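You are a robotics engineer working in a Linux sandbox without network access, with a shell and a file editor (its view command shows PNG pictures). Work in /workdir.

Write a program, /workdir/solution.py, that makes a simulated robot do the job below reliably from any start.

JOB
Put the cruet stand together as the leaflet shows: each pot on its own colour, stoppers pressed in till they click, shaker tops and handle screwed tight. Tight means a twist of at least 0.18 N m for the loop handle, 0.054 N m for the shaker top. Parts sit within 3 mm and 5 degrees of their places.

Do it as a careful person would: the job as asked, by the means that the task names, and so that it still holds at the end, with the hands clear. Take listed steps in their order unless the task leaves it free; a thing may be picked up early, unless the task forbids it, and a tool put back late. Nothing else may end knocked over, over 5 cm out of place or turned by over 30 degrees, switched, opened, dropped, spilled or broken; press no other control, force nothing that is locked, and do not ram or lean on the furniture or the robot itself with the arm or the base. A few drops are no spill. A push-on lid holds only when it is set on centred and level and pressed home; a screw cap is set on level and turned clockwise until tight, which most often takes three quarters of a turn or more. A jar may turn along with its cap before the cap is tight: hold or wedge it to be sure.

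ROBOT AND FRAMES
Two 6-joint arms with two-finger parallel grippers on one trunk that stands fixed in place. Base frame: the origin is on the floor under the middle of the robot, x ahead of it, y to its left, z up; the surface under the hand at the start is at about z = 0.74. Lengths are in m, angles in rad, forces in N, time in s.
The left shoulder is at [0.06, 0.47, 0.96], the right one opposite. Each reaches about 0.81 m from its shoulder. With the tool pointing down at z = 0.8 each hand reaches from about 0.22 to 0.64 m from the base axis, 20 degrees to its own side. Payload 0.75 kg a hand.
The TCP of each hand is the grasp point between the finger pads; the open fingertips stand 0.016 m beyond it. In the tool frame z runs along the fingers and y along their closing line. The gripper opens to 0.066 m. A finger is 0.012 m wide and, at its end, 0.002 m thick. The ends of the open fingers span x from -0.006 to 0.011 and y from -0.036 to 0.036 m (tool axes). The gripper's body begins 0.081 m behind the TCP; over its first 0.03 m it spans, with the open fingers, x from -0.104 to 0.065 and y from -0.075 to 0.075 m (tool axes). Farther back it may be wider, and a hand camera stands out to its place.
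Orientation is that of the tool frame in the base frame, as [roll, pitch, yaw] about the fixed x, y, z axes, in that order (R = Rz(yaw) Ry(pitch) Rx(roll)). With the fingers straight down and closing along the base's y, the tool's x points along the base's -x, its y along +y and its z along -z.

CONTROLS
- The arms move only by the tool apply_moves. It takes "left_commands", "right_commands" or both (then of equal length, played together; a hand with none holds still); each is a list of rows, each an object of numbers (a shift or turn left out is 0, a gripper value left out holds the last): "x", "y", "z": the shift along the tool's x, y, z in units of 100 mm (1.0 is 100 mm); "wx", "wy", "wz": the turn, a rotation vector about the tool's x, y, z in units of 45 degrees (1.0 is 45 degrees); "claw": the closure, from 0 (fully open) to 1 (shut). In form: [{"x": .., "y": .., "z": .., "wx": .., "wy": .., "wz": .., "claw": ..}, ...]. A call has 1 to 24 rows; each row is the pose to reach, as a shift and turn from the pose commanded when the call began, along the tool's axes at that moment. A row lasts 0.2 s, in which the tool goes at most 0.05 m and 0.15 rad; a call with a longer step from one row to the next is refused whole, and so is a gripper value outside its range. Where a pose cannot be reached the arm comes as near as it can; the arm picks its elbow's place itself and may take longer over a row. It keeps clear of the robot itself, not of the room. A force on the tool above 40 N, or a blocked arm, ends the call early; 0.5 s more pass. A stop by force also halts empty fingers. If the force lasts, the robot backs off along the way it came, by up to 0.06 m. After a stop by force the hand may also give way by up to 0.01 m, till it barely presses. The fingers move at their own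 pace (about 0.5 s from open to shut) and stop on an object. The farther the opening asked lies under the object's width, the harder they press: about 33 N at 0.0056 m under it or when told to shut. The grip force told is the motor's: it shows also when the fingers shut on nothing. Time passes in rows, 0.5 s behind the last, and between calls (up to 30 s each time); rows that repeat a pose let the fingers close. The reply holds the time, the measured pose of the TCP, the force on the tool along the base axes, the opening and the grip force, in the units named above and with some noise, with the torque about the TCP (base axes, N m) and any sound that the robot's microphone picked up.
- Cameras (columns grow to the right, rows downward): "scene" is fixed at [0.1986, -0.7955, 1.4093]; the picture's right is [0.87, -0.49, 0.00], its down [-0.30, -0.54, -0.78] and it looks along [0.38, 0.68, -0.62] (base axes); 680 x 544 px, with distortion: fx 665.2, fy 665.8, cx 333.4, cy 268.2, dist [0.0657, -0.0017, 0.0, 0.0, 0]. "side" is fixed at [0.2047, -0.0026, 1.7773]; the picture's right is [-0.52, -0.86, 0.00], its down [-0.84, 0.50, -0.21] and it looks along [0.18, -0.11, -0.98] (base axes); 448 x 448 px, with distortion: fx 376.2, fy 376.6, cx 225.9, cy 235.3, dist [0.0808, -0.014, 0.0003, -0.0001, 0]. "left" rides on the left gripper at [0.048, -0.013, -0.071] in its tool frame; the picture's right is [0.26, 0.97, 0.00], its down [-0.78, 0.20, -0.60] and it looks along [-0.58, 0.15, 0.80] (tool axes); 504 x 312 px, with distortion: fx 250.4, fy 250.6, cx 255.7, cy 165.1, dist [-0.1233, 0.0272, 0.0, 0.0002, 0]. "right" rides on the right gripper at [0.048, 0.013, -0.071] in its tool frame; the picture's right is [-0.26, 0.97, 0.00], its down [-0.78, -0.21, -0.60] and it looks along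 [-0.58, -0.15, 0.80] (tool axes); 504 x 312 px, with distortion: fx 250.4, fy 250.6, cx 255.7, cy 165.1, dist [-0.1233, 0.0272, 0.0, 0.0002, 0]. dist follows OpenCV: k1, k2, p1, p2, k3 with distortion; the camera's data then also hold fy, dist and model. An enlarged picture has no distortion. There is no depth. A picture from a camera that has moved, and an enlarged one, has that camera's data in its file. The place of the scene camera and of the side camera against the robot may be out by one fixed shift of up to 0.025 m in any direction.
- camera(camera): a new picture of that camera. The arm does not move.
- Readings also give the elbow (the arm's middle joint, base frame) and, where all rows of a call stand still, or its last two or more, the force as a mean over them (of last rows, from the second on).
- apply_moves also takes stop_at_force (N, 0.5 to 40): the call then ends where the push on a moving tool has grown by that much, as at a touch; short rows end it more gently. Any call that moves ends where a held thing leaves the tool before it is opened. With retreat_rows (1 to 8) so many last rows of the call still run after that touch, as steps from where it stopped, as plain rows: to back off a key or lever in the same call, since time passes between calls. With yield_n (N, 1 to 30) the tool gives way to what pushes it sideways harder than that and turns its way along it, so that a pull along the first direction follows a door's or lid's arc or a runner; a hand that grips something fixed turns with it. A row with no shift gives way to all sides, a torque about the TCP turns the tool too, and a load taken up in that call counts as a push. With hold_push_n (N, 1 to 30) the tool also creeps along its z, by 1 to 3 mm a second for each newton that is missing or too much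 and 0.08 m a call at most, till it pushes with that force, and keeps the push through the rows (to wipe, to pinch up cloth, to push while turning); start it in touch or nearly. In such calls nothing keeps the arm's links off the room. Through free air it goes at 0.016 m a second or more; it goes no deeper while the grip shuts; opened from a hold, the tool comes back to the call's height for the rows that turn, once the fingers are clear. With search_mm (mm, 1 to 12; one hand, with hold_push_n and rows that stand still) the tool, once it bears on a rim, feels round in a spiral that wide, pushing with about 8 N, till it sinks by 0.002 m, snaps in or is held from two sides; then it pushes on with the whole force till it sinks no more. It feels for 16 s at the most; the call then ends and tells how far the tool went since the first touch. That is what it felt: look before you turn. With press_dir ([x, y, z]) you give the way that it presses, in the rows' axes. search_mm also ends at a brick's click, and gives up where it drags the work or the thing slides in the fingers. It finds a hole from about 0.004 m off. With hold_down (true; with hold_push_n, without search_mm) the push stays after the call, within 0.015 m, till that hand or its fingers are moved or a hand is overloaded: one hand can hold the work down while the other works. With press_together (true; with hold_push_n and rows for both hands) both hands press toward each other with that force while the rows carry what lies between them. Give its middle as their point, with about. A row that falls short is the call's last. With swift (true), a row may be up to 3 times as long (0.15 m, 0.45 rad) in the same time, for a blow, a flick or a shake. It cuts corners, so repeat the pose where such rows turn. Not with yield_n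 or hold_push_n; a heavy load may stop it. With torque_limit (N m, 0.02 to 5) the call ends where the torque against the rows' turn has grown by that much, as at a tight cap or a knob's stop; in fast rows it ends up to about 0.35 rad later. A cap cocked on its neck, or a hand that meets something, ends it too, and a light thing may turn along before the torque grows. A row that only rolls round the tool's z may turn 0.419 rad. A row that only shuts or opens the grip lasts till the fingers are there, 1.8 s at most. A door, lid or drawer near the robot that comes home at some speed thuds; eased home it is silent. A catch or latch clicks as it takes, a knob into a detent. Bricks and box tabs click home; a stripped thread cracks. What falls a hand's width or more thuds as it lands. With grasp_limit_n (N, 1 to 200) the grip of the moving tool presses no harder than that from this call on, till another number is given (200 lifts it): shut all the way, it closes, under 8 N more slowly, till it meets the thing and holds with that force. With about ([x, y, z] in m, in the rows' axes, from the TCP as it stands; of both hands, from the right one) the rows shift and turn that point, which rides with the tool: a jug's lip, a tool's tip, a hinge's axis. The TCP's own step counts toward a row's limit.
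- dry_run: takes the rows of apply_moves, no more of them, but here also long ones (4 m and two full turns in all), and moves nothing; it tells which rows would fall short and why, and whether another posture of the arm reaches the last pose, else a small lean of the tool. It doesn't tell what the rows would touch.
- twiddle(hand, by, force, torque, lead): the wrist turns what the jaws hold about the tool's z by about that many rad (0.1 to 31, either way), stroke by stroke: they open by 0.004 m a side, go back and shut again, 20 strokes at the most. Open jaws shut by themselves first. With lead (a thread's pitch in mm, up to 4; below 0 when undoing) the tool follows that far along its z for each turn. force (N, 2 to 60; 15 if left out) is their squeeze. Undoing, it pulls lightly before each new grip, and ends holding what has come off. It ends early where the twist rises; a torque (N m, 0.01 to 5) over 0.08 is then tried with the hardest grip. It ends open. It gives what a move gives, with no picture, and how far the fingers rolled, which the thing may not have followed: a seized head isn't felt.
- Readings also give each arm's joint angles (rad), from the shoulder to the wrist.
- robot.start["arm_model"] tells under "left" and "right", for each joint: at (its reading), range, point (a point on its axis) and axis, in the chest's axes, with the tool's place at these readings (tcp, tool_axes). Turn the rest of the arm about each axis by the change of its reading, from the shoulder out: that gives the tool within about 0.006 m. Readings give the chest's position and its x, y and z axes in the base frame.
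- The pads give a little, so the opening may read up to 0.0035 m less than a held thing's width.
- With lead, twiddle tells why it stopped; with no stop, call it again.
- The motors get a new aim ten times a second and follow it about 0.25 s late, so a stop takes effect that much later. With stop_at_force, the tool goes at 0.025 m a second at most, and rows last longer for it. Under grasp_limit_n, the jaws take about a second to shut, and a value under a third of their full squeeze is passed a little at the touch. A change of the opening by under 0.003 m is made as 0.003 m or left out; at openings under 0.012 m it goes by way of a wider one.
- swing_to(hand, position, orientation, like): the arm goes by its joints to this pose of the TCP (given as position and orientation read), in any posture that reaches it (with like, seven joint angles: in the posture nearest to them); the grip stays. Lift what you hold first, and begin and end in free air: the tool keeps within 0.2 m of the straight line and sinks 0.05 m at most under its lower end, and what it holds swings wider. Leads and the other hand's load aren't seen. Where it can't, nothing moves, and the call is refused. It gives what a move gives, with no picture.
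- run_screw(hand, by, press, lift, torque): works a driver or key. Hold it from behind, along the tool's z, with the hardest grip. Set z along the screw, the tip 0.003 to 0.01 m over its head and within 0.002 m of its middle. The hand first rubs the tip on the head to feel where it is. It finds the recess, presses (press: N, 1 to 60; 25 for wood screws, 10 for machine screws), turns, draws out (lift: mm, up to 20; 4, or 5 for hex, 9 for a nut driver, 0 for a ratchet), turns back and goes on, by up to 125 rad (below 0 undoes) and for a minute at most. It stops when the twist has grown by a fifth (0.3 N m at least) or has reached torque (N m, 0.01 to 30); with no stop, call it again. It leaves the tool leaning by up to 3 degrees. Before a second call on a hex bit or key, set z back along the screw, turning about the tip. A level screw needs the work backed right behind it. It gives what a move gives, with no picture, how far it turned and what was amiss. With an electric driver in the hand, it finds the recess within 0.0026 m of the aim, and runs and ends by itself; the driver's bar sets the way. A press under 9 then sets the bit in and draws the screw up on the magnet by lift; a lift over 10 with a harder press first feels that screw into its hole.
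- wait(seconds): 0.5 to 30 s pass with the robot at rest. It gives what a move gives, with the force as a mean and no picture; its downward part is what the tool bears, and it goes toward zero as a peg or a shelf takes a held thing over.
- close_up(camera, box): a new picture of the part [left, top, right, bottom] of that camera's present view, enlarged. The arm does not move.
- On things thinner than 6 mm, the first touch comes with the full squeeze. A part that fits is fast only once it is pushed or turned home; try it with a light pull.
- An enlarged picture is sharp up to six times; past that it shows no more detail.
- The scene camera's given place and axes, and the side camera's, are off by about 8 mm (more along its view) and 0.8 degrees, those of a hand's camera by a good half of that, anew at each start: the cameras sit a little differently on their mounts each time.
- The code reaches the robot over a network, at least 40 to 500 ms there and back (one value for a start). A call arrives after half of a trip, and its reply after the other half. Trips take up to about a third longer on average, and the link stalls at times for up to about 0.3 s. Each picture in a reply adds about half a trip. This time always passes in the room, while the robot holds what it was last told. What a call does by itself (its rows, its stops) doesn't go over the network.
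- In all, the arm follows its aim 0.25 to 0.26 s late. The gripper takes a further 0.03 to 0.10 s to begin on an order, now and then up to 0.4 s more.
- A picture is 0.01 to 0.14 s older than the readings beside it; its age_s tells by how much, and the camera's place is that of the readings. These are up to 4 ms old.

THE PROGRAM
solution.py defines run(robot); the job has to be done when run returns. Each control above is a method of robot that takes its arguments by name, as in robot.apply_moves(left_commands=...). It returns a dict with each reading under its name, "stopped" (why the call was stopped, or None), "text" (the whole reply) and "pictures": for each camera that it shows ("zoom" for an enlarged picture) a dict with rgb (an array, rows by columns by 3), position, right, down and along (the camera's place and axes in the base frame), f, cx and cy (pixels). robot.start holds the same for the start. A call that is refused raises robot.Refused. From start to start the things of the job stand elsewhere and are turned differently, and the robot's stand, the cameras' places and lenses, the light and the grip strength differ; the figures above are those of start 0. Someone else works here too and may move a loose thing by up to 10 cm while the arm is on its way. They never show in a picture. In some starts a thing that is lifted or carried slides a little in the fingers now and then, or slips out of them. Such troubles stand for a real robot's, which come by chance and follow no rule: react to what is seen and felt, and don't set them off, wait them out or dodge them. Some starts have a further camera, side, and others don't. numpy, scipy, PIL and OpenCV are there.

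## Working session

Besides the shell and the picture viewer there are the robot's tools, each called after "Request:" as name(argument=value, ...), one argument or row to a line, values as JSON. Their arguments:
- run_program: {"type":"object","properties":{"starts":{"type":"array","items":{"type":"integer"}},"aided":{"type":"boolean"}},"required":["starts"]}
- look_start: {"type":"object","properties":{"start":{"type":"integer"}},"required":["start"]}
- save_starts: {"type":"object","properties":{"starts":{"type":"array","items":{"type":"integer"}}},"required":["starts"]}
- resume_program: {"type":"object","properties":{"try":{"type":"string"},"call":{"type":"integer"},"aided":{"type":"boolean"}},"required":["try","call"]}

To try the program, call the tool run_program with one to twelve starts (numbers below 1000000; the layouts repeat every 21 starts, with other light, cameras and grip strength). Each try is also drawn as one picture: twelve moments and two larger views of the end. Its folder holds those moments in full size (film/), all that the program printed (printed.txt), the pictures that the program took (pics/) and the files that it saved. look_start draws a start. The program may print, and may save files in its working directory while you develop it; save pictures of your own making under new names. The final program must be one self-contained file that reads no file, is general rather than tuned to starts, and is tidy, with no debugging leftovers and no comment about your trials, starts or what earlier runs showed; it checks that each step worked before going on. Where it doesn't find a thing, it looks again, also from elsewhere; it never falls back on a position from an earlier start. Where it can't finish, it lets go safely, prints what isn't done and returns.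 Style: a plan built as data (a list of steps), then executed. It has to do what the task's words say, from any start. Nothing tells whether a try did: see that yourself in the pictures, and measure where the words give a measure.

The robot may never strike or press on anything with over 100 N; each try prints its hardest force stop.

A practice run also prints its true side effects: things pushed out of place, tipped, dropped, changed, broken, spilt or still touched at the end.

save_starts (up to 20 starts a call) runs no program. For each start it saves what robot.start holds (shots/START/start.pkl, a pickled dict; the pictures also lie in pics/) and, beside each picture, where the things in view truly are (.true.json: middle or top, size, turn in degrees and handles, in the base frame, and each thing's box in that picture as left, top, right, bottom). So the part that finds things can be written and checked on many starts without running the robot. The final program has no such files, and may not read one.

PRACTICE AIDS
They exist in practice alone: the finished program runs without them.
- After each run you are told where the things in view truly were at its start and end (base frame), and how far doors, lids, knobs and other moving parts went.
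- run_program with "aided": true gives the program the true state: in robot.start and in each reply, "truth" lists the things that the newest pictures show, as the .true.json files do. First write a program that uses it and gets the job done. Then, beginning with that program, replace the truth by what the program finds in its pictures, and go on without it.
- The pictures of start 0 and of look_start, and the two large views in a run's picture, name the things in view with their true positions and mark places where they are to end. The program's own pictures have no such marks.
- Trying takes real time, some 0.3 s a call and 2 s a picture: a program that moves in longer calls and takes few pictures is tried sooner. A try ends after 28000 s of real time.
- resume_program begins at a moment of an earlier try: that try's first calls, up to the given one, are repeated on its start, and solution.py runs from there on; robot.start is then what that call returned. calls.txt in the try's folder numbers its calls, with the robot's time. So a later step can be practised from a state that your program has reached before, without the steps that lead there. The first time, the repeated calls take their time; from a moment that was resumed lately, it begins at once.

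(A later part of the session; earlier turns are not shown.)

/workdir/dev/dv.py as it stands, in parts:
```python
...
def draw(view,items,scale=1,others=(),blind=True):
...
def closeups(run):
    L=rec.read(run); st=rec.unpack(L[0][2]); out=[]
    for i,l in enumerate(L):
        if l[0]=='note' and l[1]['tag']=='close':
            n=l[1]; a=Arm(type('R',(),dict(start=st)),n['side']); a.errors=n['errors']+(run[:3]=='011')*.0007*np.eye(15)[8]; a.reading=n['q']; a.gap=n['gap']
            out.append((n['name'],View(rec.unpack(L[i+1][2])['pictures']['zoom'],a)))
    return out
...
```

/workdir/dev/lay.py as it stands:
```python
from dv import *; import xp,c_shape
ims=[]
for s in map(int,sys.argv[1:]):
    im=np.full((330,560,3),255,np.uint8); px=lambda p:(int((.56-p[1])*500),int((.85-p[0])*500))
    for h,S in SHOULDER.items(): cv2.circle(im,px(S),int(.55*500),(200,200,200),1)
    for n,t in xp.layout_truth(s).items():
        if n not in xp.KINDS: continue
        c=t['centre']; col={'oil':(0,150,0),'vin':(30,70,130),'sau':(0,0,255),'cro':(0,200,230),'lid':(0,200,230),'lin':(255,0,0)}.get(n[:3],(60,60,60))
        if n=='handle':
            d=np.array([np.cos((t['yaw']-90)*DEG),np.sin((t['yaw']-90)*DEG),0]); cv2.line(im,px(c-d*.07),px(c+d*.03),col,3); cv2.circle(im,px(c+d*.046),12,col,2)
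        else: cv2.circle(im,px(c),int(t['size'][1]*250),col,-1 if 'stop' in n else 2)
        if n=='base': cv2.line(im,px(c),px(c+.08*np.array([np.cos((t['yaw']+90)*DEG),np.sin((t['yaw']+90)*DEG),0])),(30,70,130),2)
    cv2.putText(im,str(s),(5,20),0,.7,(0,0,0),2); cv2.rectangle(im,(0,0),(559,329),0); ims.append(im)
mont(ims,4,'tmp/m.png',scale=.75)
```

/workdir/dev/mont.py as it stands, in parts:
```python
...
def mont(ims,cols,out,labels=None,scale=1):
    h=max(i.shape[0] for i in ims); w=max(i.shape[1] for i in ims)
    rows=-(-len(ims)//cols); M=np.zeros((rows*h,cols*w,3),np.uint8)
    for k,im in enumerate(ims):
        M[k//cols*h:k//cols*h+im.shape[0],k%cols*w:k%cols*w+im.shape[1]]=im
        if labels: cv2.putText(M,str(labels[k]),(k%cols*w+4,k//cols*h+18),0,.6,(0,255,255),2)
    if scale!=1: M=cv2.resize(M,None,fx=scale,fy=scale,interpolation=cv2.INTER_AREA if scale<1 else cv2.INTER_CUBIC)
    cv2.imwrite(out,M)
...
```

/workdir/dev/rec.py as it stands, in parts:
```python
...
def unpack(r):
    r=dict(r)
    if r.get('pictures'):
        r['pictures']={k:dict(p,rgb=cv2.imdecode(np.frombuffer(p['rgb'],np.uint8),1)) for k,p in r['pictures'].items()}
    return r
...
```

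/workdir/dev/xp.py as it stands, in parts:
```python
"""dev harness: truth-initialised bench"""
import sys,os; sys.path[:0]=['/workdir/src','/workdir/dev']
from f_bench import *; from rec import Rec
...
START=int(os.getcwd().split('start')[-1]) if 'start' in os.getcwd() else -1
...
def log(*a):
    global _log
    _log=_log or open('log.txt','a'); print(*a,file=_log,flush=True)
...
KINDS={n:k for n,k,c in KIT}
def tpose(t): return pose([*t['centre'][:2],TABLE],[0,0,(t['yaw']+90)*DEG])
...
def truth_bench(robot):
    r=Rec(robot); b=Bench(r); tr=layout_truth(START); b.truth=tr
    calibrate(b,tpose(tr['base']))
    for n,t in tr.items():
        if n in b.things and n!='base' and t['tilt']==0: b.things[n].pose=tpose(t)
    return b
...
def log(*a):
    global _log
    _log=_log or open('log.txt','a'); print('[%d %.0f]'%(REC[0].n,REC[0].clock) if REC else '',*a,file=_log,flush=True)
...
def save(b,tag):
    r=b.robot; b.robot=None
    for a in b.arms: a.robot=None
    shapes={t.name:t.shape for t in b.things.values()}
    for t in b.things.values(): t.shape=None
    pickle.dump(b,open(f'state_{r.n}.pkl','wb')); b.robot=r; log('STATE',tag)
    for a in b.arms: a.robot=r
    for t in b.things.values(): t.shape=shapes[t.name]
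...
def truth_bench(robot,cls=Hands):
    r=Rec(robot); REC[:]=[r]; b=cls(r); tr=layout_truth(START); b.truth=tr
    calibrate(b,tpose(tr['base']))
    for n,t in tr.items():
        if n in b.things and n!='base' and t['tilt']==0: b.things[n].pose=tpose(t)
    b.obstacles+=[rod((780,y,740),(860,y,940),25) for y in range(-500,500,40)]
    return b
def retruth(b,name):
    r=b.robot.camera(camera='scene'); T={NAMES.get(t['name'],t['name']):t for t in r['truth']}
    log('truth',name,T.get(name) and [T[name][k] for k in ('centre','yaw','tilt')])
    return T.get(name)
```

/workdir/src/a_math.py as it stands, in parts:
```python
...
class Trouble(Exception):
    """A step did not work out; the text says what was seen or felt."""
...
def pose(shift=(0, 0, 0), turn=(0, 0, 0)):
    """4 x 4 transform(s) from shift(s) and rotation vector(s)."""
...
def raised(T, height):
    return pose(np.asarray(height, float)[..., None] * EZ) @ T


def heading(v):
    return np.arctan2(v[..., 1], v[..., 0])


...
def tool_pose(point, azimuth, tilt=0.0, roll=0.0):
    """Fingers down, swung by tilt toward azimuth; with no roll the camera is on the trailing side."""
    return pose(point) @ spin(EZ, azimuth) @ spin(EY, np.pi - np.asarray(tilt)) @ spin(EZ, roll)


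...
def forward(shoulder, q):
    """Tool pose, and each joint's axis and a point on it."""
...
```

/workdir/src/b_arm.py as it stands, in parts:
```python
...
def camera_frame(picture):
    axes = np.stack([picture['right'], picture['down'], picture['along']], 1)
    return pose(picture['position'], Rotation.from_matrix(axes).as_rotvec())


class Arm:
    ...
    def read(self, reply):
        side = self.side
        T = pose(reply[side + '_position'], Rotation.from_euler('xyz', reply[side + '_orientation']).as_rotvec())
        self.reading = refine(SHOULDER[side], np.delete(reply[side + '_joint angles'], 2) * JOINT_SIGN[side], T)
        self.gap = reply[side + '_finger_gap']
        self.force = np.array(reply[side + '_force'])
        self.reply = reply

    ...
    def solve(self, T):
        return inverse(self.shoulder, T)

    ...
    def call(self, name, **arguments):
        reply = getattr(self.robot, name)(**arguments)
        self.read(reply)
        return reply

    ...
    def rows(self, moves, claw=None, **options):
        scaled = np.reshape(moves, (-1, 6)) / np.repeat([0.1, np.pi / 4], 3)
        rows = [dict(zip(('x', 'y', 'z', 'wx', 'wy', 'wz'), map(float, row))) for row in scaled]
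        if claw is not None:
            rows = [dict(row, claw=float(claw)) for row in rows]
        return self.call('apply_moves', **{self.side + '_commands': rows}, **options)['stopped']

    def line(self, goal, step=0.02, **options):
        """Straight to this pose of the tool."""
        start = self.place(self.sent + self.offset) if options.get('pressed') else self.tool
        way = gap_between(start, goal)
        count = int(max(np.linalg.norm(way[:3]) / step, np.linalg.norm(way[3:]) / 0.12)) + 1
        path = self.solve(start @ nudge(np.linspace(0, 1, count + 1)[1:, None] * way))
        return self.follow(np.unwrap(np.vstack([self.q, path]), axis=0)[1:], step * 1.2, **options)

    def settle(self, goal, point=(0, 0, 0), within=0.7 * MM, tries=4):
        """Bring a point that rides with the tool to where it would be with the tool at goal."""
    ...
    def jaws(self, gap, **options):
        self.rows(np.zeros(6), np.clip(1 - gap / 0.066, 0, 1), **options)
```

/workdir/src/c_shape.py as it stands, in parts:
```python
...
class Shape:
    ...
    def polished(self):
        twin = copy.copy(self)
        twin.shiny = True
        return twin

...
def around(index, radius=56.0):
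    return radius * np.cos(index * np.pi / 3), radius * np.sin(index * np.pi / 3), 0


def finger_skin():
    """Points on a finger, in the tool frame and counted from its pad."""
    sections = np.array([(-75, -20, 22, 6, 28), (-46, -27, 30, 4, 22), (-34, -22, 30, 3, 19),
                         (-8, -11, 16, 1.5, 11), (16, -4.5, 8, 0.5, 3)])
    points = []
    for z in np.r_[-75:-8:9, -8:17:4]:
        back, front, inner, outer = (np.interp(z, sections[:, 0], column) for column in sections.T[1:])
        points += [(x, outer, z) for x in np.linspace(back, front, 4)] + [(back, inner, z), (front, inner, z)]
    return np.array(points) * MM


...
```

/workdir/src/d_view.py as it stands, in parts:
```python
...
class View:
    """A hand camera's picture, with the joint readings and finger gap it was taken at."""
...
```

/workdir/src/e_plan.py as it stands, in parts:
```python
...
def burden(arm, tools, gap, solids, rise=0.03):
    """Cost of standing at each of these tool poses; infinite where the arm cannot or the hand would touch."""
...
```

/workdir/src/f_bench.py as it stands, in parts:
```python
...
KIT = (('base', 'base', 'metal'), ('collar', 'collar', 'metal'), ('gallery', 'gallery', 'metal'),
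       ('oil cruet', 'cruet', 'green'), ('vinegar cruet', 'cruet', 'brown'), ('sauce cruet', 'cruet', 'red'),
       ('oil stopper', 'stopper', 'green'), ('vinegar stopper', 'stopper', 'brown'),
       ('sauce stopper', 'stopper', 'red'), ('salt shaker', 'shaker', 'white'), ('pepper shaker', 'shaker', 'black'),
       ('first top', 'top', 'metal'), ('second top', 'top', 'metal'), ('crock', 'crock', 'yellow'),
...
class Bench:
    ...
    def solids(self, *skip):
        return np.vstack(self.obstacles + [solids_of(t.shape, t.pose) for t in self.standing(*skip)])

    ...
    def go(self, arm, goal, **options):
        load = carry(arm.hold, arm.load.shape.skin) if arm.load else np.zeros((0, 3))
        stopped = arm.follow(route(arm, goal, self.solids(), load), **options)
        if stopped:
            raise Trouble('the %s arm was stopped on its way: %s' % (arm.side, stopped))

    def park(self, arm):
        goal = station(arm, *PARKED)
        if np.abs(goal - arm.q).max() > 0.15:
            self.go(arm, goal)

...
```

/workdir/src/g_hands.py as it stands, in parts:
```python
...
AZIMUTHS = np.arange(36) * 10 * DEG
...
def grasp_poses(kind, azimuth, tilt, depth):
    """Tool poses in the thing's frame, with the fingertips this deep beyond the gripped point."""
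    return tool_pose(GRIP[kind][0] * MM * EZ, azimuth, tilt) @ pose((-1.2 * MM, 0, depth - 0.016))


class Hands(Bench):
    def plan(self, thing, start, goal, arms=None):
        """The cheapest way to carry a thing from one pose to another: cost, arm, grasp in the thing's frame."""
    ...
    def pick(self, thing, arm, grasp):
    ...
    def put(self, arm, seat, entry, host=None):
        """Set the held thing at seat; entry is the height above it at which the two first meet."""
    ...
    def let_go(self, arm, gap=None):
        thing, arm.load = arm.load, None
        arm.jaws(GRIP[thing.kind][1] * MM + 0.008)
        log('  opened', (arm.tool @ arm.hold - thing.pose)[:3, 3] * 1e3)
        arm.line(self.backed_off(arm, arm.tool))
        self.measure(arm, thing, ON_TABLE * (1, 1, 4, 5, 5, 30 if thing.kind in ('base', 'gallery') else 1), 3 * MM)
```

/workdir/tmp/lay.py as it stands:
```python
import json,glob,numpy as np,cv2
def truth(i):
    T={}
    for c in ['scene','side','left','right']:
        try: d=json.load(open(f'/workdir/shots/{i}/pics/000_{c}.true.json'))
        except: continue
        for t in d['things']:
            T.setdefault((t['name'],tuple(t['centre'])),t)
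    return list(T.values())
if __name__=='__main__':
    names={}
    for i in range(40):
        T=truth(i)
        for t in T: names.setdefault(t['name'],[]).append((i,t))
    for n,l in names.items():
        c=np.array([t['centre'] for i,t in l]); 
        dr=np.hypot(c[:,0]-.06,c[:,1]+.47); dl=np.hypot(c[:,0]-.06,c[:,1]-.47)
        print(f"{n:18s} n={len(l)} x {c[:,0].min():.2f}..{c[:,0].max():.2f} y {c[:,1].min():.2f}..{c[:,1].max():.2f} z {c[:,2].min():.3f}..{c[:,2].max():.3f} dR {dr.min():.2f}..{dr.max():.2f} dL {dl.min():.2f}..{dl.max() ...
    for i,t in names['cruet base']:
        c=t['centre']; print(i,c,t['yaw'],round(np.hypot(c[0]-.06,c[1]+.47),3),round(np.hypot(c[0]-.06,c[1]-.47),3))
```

View /workdir/tmp/m.png

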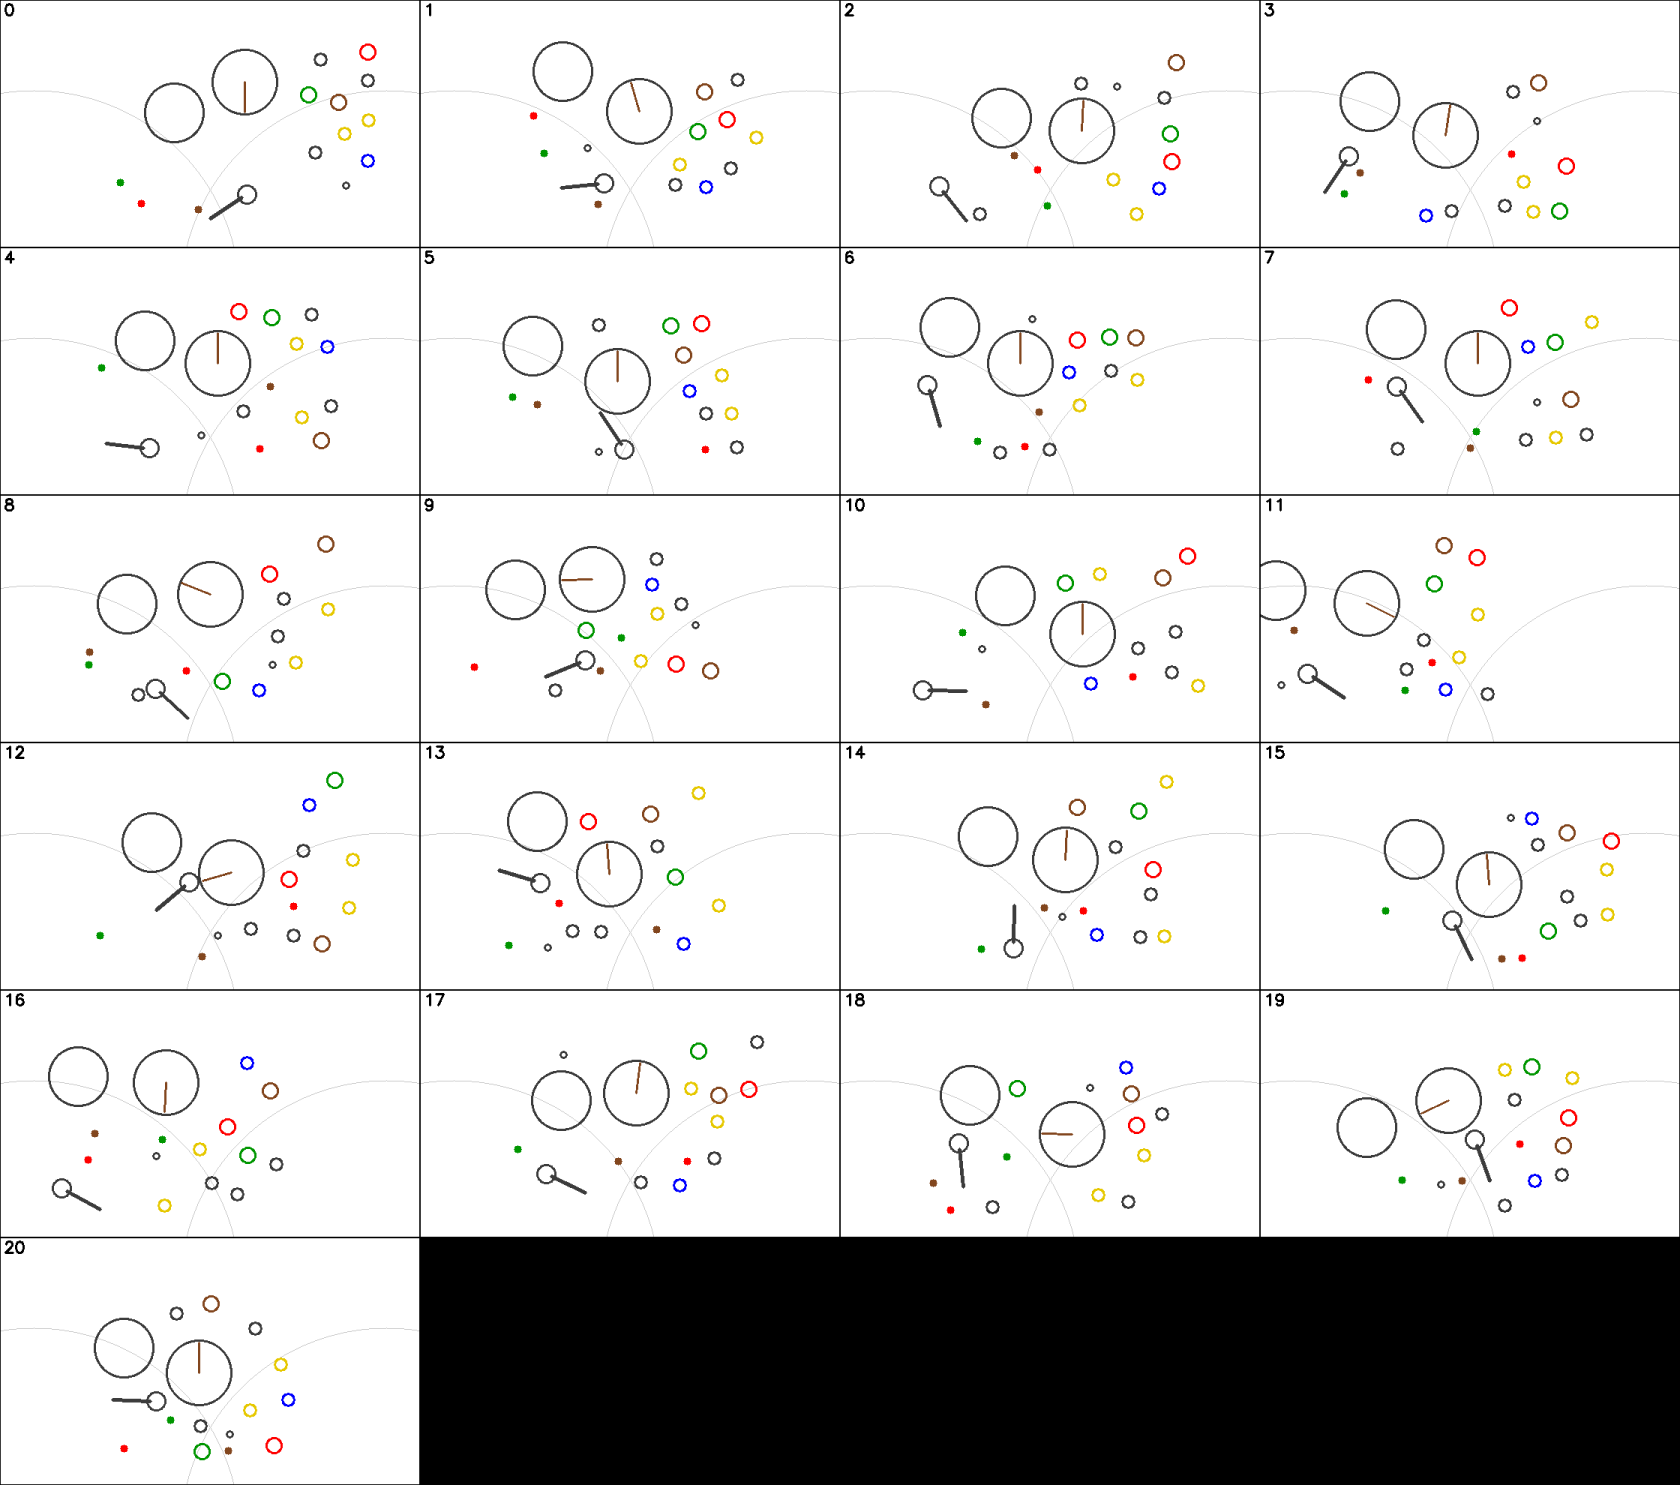

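```bash
cd /workdir; cat > solution.py <<'E'
import sys; sys.path[:0]=['/workdir/src','/workdir/dev']
from xp import *
def move(b,thing,seatf,entry,host=None):
    for k in range(3):
        try:
            if not any(a.load for a in b.arms):
                t=retruth(b,thing.name)
                if t and np.linalg.norm(np.array(t['centre'][:2])-thing.pose[:2,3])>.006: thing.pose=tpose(t); log('MOVED')
                c,arm,g=b.plan(thing,thing.pose,seatf()); log('plan',thing.name,c,arm and arm.side)
                if arm is None: return
                for a in b.arms:
                    if a is not arm: b.park(a)
                b.pick(thing,arm,g)
            b.put(arm,seatf(),entry,host); b.let_go(arm); retruth(b,thing.name); save(b,thing.name); return
        except Trouble as e: log('TROUBLE',e)
    raise Trouble('gave up')
def run(robot):
    b=truth_bench(robot); r=b.robot; a=b.arms[1]; T=b.things; save(b,'cal')
    spot={0:(.47,-.13),18:(.445,-.085)}[START%21]
    if START%21==0:
        a.jaws(0); P=tool_pose([*spot,TABLE+.016],.7); b.go(a,a.solve(raised(P,.03))); a.line(raised(P,.01)); a.line(raised(P,.004),step=.005); a.settle(raised(P,.004))
        log('touch',(a.tool-P)[:3,3]*1e3,a.force)
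        for k in range(8):
            a.rows([[0,0,.002,0,0,0]]*3); log('  cmd',-2*k+2,(a.tool-P)[:3,3]*1e3,a.force,a.reply['stopped'])
        for k in range(4):
            a.rows([[0,0,-.004,0,0,0]]*3); log('  up',(a.tool-P)[:3,3]*1e3,a.force)
        a.rows([[0,0,0,0,0,0]]*12,hold_push_n=10); log('push',(a.tool-P)[:3,3]*1e3,a.force,a.reply['text'][-300:])
        a.call('wait',seconds=1); log('after',(a.tool-P)[:3,3]*1e3,a.force)
        a.line(raised(P,.04)); log('lift',(a.tool-raised(P,.04))[:3,3]*1e3,a.force)
    yaw=heading(np.array([*spot,0])-a.shoulder); B=b.base
    y0=heading(B.pose[:3,0])
    move(b,B,lambda:pose([*spot,TABLE],[0,0,y0]),0)
    retruth(b,'base')
    g=min((grasp_poses('base',z,0,.007) for z in AZIMUTHS),key=lambda g:burden(a,np.array([B.pose@g,pose([*spot,TABLE],[0,0,yaw])@g]),.02,b.solids(B)).sum())
    b.pick(B,a,g); b.put(a,pose([*spot,TABLE],[0,0,yaw]),0); b.let_go(a); retruth(b,'base'); save(b,'turned')
    at=lambda x,y,z:(lambda:B.pose@pose(np.array([x,y,z])*MM))
    move(b,T['collar'],at(0,0,12),.062,B); move(b,T['gallery'],at(0,0,42),.032,B)
    for n in ('vinegar cruet','oil cruet','sauce cruet','salt shaker','pepper shaker'):
        x,y,_=around(WELLS.index(T[n].colour)); move(b,T[n],at(x,y,14),.036,B)
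E
cat > dev/fits.py <<'E'
"""fits.py run first count : montage of logged fits"""
from dv import *
def fits(run):
    L=rec.read(run); out=[]; pic=None
    for i,l in enumerate(L):
        if l[0]=='close_up': pic=l[2]; n_call=i
        if l[0]=='note' and l[1]['tag']=='fit': out.append((l[1],pic))
    return out
def view_of(n,pic):
    p=rec.unpack(pic)['pictures']['zoom']; a=Arm.__new__(Arm); a.side=n['side']; a.errors=n['errors']; a.reading=n['q']; a.gap=n['gap']; a.told_mount=n.get('told'); 
    if a.told_mount is None: a.told_mount=np.linalg.inv(forward(SHOULDER[a.side],a.reading)[0])@camera_frame(p)
    return View(p,a)
if __name__=='__main__':
    import xp
    F=fits(sys.argv[1]); sel=sys.argv[2:]; idx=[]
    for s in sel:
        if s[0].isdigit() or s[0]=='-': idx+=list(range(len(F)))[slice(*[int(x) if x else None for x in s.split(':')])] if ':' in s else [int(s)]
        else: idx+=[i for i,(n,p) in enumerate(F) if s in n['name']]
    ims=[]
    for i in idx[:16]:
        n,pic=F[i]; v=view_of(n,pic); sh=SHAPES[xp.KINDS.get(n['name'],n['name'])]; sh=sh.polished() if n.get('shiny') else sh
        ims.append(draw(v,[(sh,n['pose'])],1,[(SHAPES[k],T) for k,T in n['others']]))
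    mont(ims,3 if len(ims)<13 else 4,'tmp/m.png',['%d %s'%(i,F[i][0]['name']) for i in idx[:16]],scale=1 if len(ims)<13 else .8); print(len(F))
E
```

```text
(no output)
```

Request:
run_program(
  starts=[63,60],
  aided=true,
)

```text
start 63: the program crashed; ended at 197 s after 97 calls; force stops 0; side effects: cruet base is still touched; picture: runs/012_start63/film.png
truly, at the start (base frame, m): cruet base middle [0.631, -0.092, 0.777], turned 91.0 degrees; spacer collar middle [0.356, -0.363, 0.755], turned -88.0 degrees; ring gallery middle [0.549, 0.096, 0.75], turned 93.0 degrees; oil cruet middle [0.598, -0.263, 0.794], turned -116.0 degrees; vinegar cruet middle [0.577, -0.342, 0.794], turned -126.0 degrees; sauce cruet middle [0.711, -0.421, 0.794], turned -6.0 degrees; salt shaker middle [0.634, -0.421, 0.77], turned 70.0 degrees; mustard crock middle [0.494, -0.359, 0.766], turned -59.0 degrees; mustard liner middle [0.421, -0.42, 0.765], turned 39.0 degrees; mustard lid middle [0.528, -0.423, 0.753], turned -69.0 degrees; pepper shaker middle [0.691, -0.294, 0.77], turned 60.0 degrees; loop handle middle [0.306, -0.06, 0.747], turned 34.0 degrees; oil stopper middle [0.364, 0.24, 0.75], turned 133.0 degrees; vinegar stopper middle [0.291, 0.032, 0.75], turned -155.0 degrees; sauce stopper middle [0.307, 0.184, 0.75], turned -41.0 degrees; shaker top middle [0.443, -0.28, 0.75], turned 12.0 degrees
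truly, at the end (base frame, m): cruet base middle [0.465, -0.132, 0.777], turned 98.0 degrees; spacer collar middle [0.356, -0.363, 0.755], turned -88.0 degrees; ring gallery middle [0.549, 0.096, 0.75], turned 93.0 degrees; oil cruet middle [0.598, -0.263, 0.794], turned -116.0 degrees; vinegar cruet middle [0.577, -0.342, 0.794], turned -126.0 degrees; sauce cruet middle [0.711, -0.421, 0.794], turned -6.0 degrees; salt shaker middle [0.634, -0.421, 0.77], turned 70.0 degrees; mustard crock middle [0.494, -0.359, 0.766], turned -59.0 degrees; mustard liner middle [0.421, -0.42, 0.765], turned 39.0 degrees; mustard lid middle [0.528, -0.423, 0.753], turned -69.0 degrees; pepper shaker middle [0.691, -0.294, 0.77], turned 60.0 degrees; loop handle middle [0.306, -0.06, 0.747], turned 34.0 degrees; oil stopper middle [0.364, 0.24, 0.75], turned 133.0 degrees; vinegar stopper middle [0.291, 0.032, 0.75], turned -155.0 degrees; sauce stopper middle [0.307, 0.184, 0.75], turned -41.0 degrees; shaker top middle [0.443, -0.28, 0.75], turned 12.0 degrees
Traceback (most recent call last):
  File "solution.py", line 32, in run
    move(b,B,lambda:pose([*spot,TABLE],[0,0,y0]),0)
    ~~~~^^^^^^^^^^^^^^^^^^^^^^^^^^^^^^^^^^^^^^^^^^^
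  File "solution.py", line 16, in move
    raise Trouble('gave up')
a_math.Trouble: gave up

start 60: the program crashed; ended at 176 s after 113 calls; force stops 1, the hardest at 40 N; side effects: cruet base is still touched; picture: runs/012_start60/film.png
truly, at the start (base frame, m): cruet base middle [0.464, -0.059, 0.777], turned -2.0 degrees; spacer collar middle [0.59, -0.106, 0.755], turned -57.0 degrees; ring gallery middle [0.569, 0.214, 0.75], turned -98.0 degrees; oil cruet middle [0.588, 0.087, 0.794], turned 111.0 degrees; vinegar cruet middle [0.573, -0.216, 0.794], turned 132.0 degrees; sauce cruet middle [0.49, -0.231, 0.794], turned 163.0 degrees; salt shaker middle [0.518, -0.299, 0.77], turned -93.0 degrees; mustard crock middle [0.303, -0.128, 0.766], turned -50.0 degrees; mustard liner middle [0.643, -0.202, 0.765], turned -30.0 degrees; mustard lid middle [0.409, -0.251, 0.753], turned 88.0 degrees; pepper shaker middle [0.285, -0.208, 0.77], turned 53.0 degrees; loop handle middle [0.395, 0.238, 0.753], turned 95.0 degrees; oil stopper middle [0.404, 0.115, 0.75], turned -166.0 degrees; vinegar stopper middle [0.335, 0.312, 0.75], turned 97.0 degrees; sauce stopper middle [0.264, 0.265, 0.75], turned -18.0 degrees; shaker top middle [0.271, 0.154, 0.75], turned 167.0 degrees
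truly, at the end (base frame, m): cruet base middle [0.442, -0.086, 0.782], turned -45.0 degrees; spacer collar middle [0.59, -0.106, 0.755], turned -57.0 degrees; ring gallery middle [0.569, 0.214, 0.75], turned -98.0 degrees; oil cruet middle [0.588, 0.087, 0.794], turned 111.0 degrees; vinegar cruet middle [0.573, -0.216, 0.794], turned 132.0 degrees; sauce cruet middle [0.49, -0.231, 0.794], turned 163.0 degrees; salt shaker middle [0.518, -0.299, 0.77], turned -93.0 degrees; mustard crock middle [0.303, -0.128, 0.766], turned -50.0 degrees; mustard liner middle [0.643, -0.202, 0.765], turned -30.0 degrees; mustard lid middle [0.409, -0.251, 0.753], turned 88.0 degrees; pepper shaker middle [0.285, -0.208, 0.77], turned 53.0 degrees; loop handle middle [0.395, 0.238, 0.753], turned 95.0 degrees; oil stopper middle [0.404, 0.115, 0.75], turned -166.0 degrees; vinegar stopper middle [0.335, 0.312, 0.75], turned 97.0 degrees; sauce stopper middle [0.264, 0.265, 0.75], turned -18.0 degrees; shaker top middle [0.271, 0.154, 0.75], turned 167.0 degrees
Traceback (most recent call last):
  File "solution.py", line 35, in run
    b.pick(B,a,g); b.put(a,pose([*spot,TABLE],[0,0,yaw]),0); b.let_go(a); retruth(b,'base'); save(b,'turned')
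                   ~~~~~^^^^^^^^^^^^^^^^^^^^^^^^^^^^^^^^^^^
  File "/workdir/src/g_hands.py", line 114, in put
    raise Trouble('the %s did not go in' % thing.name)
a_math.Trouble: the base did not go in
```

```bash
cd /workdir; cat runs/012_start63/log.txt runs/012_start60/log.txt | cut -c1-420; head -5 runs/012_start60/calls.txt | cut -c1-200; tail -2 runs/012_start60/calls.txt | cut -c1-200; python3 dev/fits.py 012_start60 0:9
```

```text
[51 133] cal misfit [0.77 3.17 1.03 2.46 1.23 6.93 1.69 0.93 2.13 0.59 1.11 1.48] err [-0.05 -0.36 -0.02]
[51 133] STATE cal
[59 146] touch [0.62 1.54 4.67] [-1.9 -1.3  1.8]
[60 148]   cmd 2 [0.73 1.37 2.75] [-2.3 -0.8  1.7] None
[61 149]   cmd 0 [0.8  1.22 1.23] [-4.3 -2.4  0.3] None
[62 150]   cmd -2 [1.95 1.72 1.12] [-2.4 -2.   2. ] None
[63 152]   cmd -4 [ 2.27  1.83 -0.55] [-1.8  0.2  1.6] None
[64 153]   cmd -6 [ 2.4   1.86 -1.35] [-2.4 -1.5  5.8] None
[65 155]   cmd -8 [ 2.5   1.86 -1.36] [-3.2 -1.1  7.7] None
[66 156]   cmd -10 [ 2.5   1.86 -1.36] [-5.4 -2.6  9.4] None
[67 157]   cmd -12 [ 2.5   1.86 -1.36] [-6.2 -5.1 11.9] None
[68 159]   up [ 2.5   1.86 -1.36] [-2.9 -3.   9.5]
[69 160]   up [ 2.42  1.87 -1.36] [-1.4 -0.3  4.6]
[70 162]   up [ 1.62  1.18 -1.53] [1.4 0.2 0.5]
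[71 163]   up [ 0.26  0.06 -1.46] [-0.6 -0.8 -0.7]
[72 166] push [ 2.54  1.58 -1.16] [-4.9 -3.2 10.4] ger_force: 25.5
right_joint angles: [0.686, 0.932, 0.0, 1.11, -0.021, 1.154, -0.04]
right_elbow: [0.274, -0.2949, 1.0909]
right joints allow a turn about the tool's z of: [2.967, -2.967]
chest position: [-0.0001, -0.0002, 0.9599]
chest axes: [[1.0, 0.0, 0.0003], [0.0, 1.0, 0.0], [-0.0003, 0.0, 1.0]]
[73 168] after [ 2.54  1.58 -1.16] [-4.6 -3.6  9.8]
[74 169] lift [-1.84 -0.86 -6.71] [ 1.6  1.9 -2. ]
[75 169] truth base [[0.631, -0.092, 0.777], 91.0, 0]
[75 169] plan base 2.153110463703622 right
[79 175] measure base sup 0.71 share 0.70 [-3.18 -0.94 -0.56] [-0.14  0.06  0.11]
[82 180] pick base right miss [ 0.35 -0.43  0.93] gap 7.6 hold [32.51  0.88 39.94] tilt 134.77192309100204
[84 182] TROUBLE the right arm was stopped on its way: stopped in row 5 (right hand): the arm was blocked; the commanded pose is now the measured one
[88 187] measure base sup 0.39 share 0.49 [1.32 0.74 1.76] [ 0.13 -0.3  -0.02]
[93 192] put base cost inf tilt 134.84557028820234 miss [-1.4  -0.97 -3.17]
[94 193]   down [4.47 0.5  7.98] [  0.9  -0.2 -10.2]
[95 194]   relaxed [4.34 0.59 7.4 ] [  4.4   1.8 -16.9]
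[96 195] TROUBLE the base did not go in
[97 197] TROUBLE the right arm was stopped on its way: stopped in row 1 (right hand): the arm was blocked; the commanded pose is now the measured one
[50 117] cal misfit [2.31 4.18 2.96 1.22 3.13 2.55 2.62 0.7  2.39 4.16 0.37 2.91] err [ 0.6  -0.59 -0.05]
[50 117] STATE cal
[51 117] truth base [[0.464, -0.059, 0.777], -2.0, 0]
[51 117] plan base 0.3660638850079617 right
[55 124] measure base sup 0.62 share 0.58 [0.63 0.01 0.32] [ 0.03 -0.06 -0.3 ]
[60 130] pick base right miss [0.88 1.04 2.06] gap 7.4 hold [ 7.83 -1.2  49.35] tilt 165.0214708357417
[62 132] TROUBLE the right arm was stopped on its way: stopped in row 2 (right hand): the force on the tool passed its limit at 40 N (the readings are from after the stop); the commanded pose is now the measured one
[66 135] measure base sup 0.45 share 0.30 [-0.29  1.12 -0.23] [-0.67 -0.52 -0.24]
[71 139] put base cost 0.1 tilt 166.51167905750273 miss [ 0.14 -1.57 -2.38]
[72 140]   down [3.74 2.35 5.94] [  0.3   0.  -11.1]
[73 141]   relaxed [4.65 2.37 5.87] [  1.9   2.6 -14.6]
[74 142] TROUBLE the base did not go in
[78 144] measure base sup 0.42 share 0.31 [ 0.09  1.94 -0.37] [0.65 0.15 0.56]
[83 149] put base cost 0.1 tilt 165.98799060176466 miss [0.82 0.76 3.65]
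[84 150]   down [ 3.02 -2.29 -0.3 ] [-4.7 -3.2 -9.9]
[85 151]   relaxed [ 4.02 -3.56 -0.52] [  1.9   2.3 -13.5]
[86 152]   opened [ 8.43  1.   10.13]
[89 154] measure base sup 0.31 share 0.56 [ 1.5  -2.96  0.49] [-0.53  0.12  0.37]
[90 154] truth base [[0.449, -0.09, 0.777], 1.0, 0]
[90 154] STATE base
[91 154] truth base [[0.449, -0.09, 0.777], 1.0, 0]
[95 158] measure base sup 0.63 share 0.56 [ 5.08 -5.16  0.55] [ 0.09 -0.1   1.34]
[100 164] pick base right miss [-1.26  0.03 -1.86] gap 7.4 hold [ 1.7  -1.08 55.88] tilt 179.86769312102254
[105 169] measure base sup 0.63 share 0.30 [0.02 1.45 1.16] [0.14 0.02 0.08]
[110 173] put base cost 0.2 tilt 179.63447610268432 miss [-2.54 -1.13 -6.02]
[111 174]   down [1.53 2.69 3.59] [ 3.   0.2 -9.1]
[112 175]   relaxed [1.11 1.73 3.5 ] [  3.2   2.3 -12.8]
1 0.9 s apply_moves
2 4.7 s apply_moves
3 5.5 s apply_moves
4 8.6 s apply_moves
5 14.0 s apply_moves
112 175.0 s apply_moves
113 175.9 s apply_moves
6
```

View /workdir/tmp/m.png

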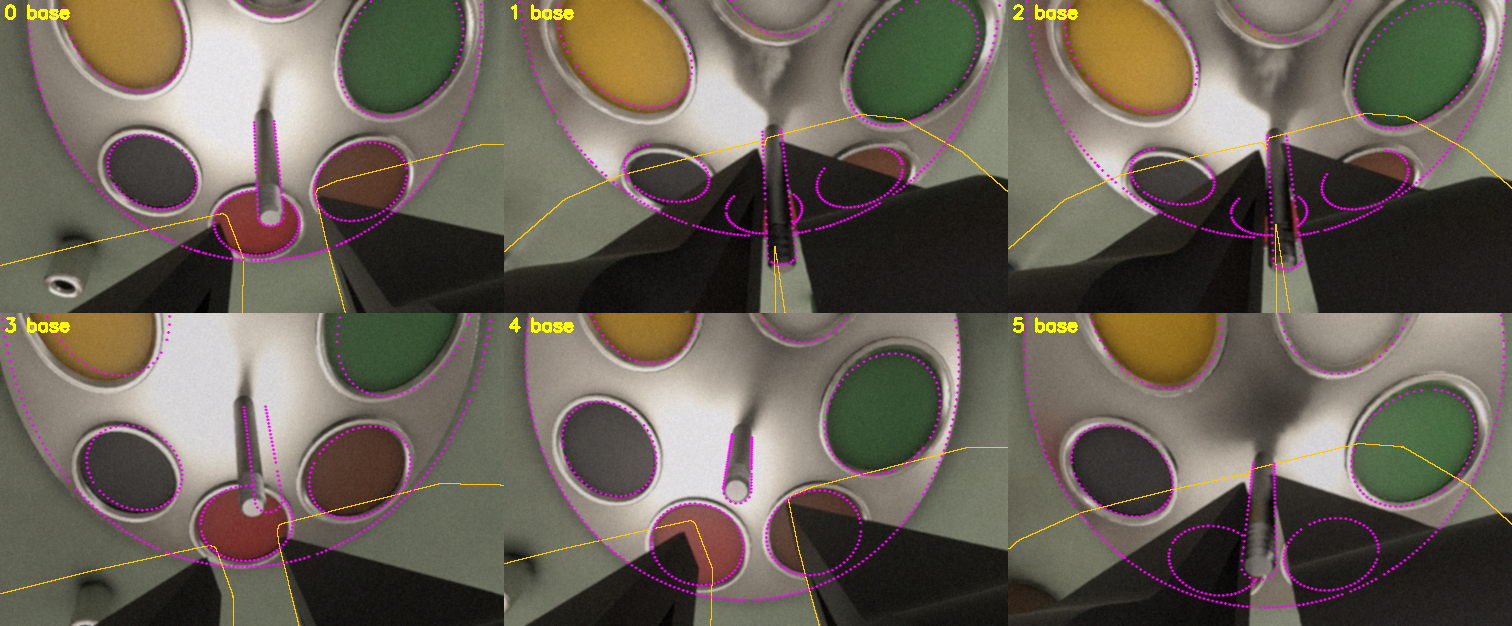

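```bash
cd /workdir
cat > dev/calls.py <<'E'
from dv import *
L=[l for l in rec.read(sys.argv[1]) if l[0]!='note']; n0=int(sys.argv[4]) if len(sys.argv)>4 else 0
for i in range(int(sys.argv[2]),int(sys.argv[3])):
    if i-n0>=len(L): break
    name,k,r=L[i-n0]
    if name in('close_up','camera'): continue
    h='left' if 'left_commands' in k or k.get('hand')=='left' else 'right'; rows=k.get(h+'_commands',[{}]); last=rows[-1]
    print(i,name[:5],h[0],len(rows),np.array([last.get(c,0) for c in 'xyz'])*100,'wz %.0f'%(last.get('wz',0)*45),{a:b for a,b in k.items() if 'comm' not in a},'p',np.array(r[h+'_position'])*1e3,'F',r[h+'_force'],'M',r[h+'_torque'],'g %.1f'%(r[h+'_finger_gap']*1e3),r['stopped'] or '',[x for x in r['text'].split('\n') if not x.startswith(('left','right','chest','clock','stopped'))])
E
python3 dev/calls.py 012_start60 59 65; python3 dev/calls.py 012_start60 100 105; python3 dev/calls.py 012_start63 82 87
python3 - <<'E'
p='src/c_shape.py'; s=open(p).read()
s=s.replace("points += [(x, outer, z) for x in np.linspace(back, front, 4)] + [(back, inner, z), (front, inner, z)]","xs = np.linspace(back, front, 5)\n        points += [(x, y, z) for x, y in zip(xs, (inner + 2.5, outer, outer, outer, inner + 2.5))] + [(back, inner, z), (front, inner, z)]")
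open(p,'w').write(s)
E
cat > dev/t0.py <<'E'
from fits import *
F=fits('012_start60'); ims=[]
for i in (0,5): ims.append(draw(view_of(*F[i]),[],1.5))
ims+=[draw(v,[],1.5) for n,v in closeups('011_start54') if n=='handle'][:2]
mont(ims,2,'tmp/m.png')
E
python3 dev/t0.py
```

```text
59 apply r 1 [7.5  1.32 3.84] wz -0 {} p [463.1 -60.1 794.5] F [-0.6, -0.1, 0.9] M [0.02, -0.06, -0.03] g 23.7  []
60 apply r 1 [0. 0. 0.] wz 0 {} p [460.9 -60.9 792.3] F [-3.2, -3.6, 2.3] M [0.06, -0.1, -0.18] g 7.4  []
61 apply r 2 [-19.53  -1.38 -42.82] wz -0 {} p [456.3 -65.9 792.8] F [5.6, 4.8, -14.7] M [0.14, -0.16, -0.02] g 7.7  []
62 apply r 2 [ 25.02  -5.31 -29.65] wz -0 {} p [442.  -78.9 791.7] F [-11.5, -12.0, 4.1] M [0.03, -0.13, 0.07] g 7.7 stopped in row 2 (right hand): the force on the tool passed its limit at 40 N (the readings are from after the stop); the commanded pose is now the measured one ['stops so far: 1, the hardest at 40 N']
63 apply r 2 [  1.13  -3.66 -30.41] wz 0 {} p [435.3 -86.7 791.7] F [6.4, 6.8, -13.8] M [-0.15, -0.03, 0.0] g 7.7  ['stops so far: 1, the hardest at 40 N']
64 apply r 1 [ -6.15  -4.18 -11.1 ] wz -0 {} p [434.8 -87.2 791.9] F [7.3, 9.5, -15.3] M [-0.14, -0.04, -0.15] g 7.7  ['stops so far: 1, the hardest at 40 N']
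100 apply r 1 [0. 0. 0.] wz 0 {} p [449.1 -86.8 798.5] F [4.6, 3.9, -0.6] M [-0.05, 0.26, -0.02] g 7.4  ['stops so far: 2, the hardest at 40 N']
101 apply r 2 [ -3.61  -2.28 -29.57] wz 0 {} p [444.5 -91.8 803.4] F [-1.4, -0.4, -15.4] M [0.11, -0.06, -0.09] g 7.4  ['stops so far: 2, the hardest at 40 N']
102 apply r 7 [-2.82  5.85 -4.58] wz 45 {} p [442.4 -86.4 807.6] F [8.0, 9.0, -14.9] M [0.07, -0.02, 0.06] g 7.4  ['stops so far: 2, the hardest at 40 N']
103 apply r 1 [ -8.52   3.47 -18.42] wz -0 {} p [444.4 -82.3 805.9] F [14.3, 13.6, -19.8] M [0.0, -0.01, 0.07] g 7.4  ['stops so far: 2, the hardest at 40 N']
104 wait r 1 [0 0 0] wz 0 {'seconds': 0.5} p [444.3 -82.3 805.9] F [13.6, 12.9, -19.4] M [-0.01, -0.05, 0.06] g 7.4  ['stops so far: 2, the hardest at 40 N']
82 apply r 1 [0. 0. 0.] wz 0 {} p [624.3 -92.9 785. ] F [-5.1, -3.0, 1.6] M [0.1, -0.06, -0.16] g 7.6  []
83 apply r 2 [-26.59  -0.42 -28.76] wz -0 {} p [618.1 -96.3 784.5] F [13.2, 6.5, -10.9] M [-0.03, -0.06, -0.06] g 7.6  []
84 apply r 7 [ 59.92 107.76 -93.94] wz -0 {} p [ 578.1 -100.7  784.7] F [-17.4, -8.5, 6.1] M [-0.16, -0.04, 0.04] g 7.8 stopped in row 5 (right hand): the arm was blocked; the commanded pose is now the measured one ['stops so far: 1']
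85 apply r 5 [ 35.6   83.63 -73.39] wz 1 {} p [ 474.5 -131.3  791.9] F [4.6, 2.6, -16.1] M [-0.04, 0.1, -0.03] g 7.6  ['stops so far: 1']
86 apply r 1 [-16.85   8.69  -7.51] wz -1 {} p [ 468.9 -126.6  793.5] F [7.9, 4.9, -19.4] M [-0.21, 0.07, -0.08] g 7.6  ['stops so far: 1']
```

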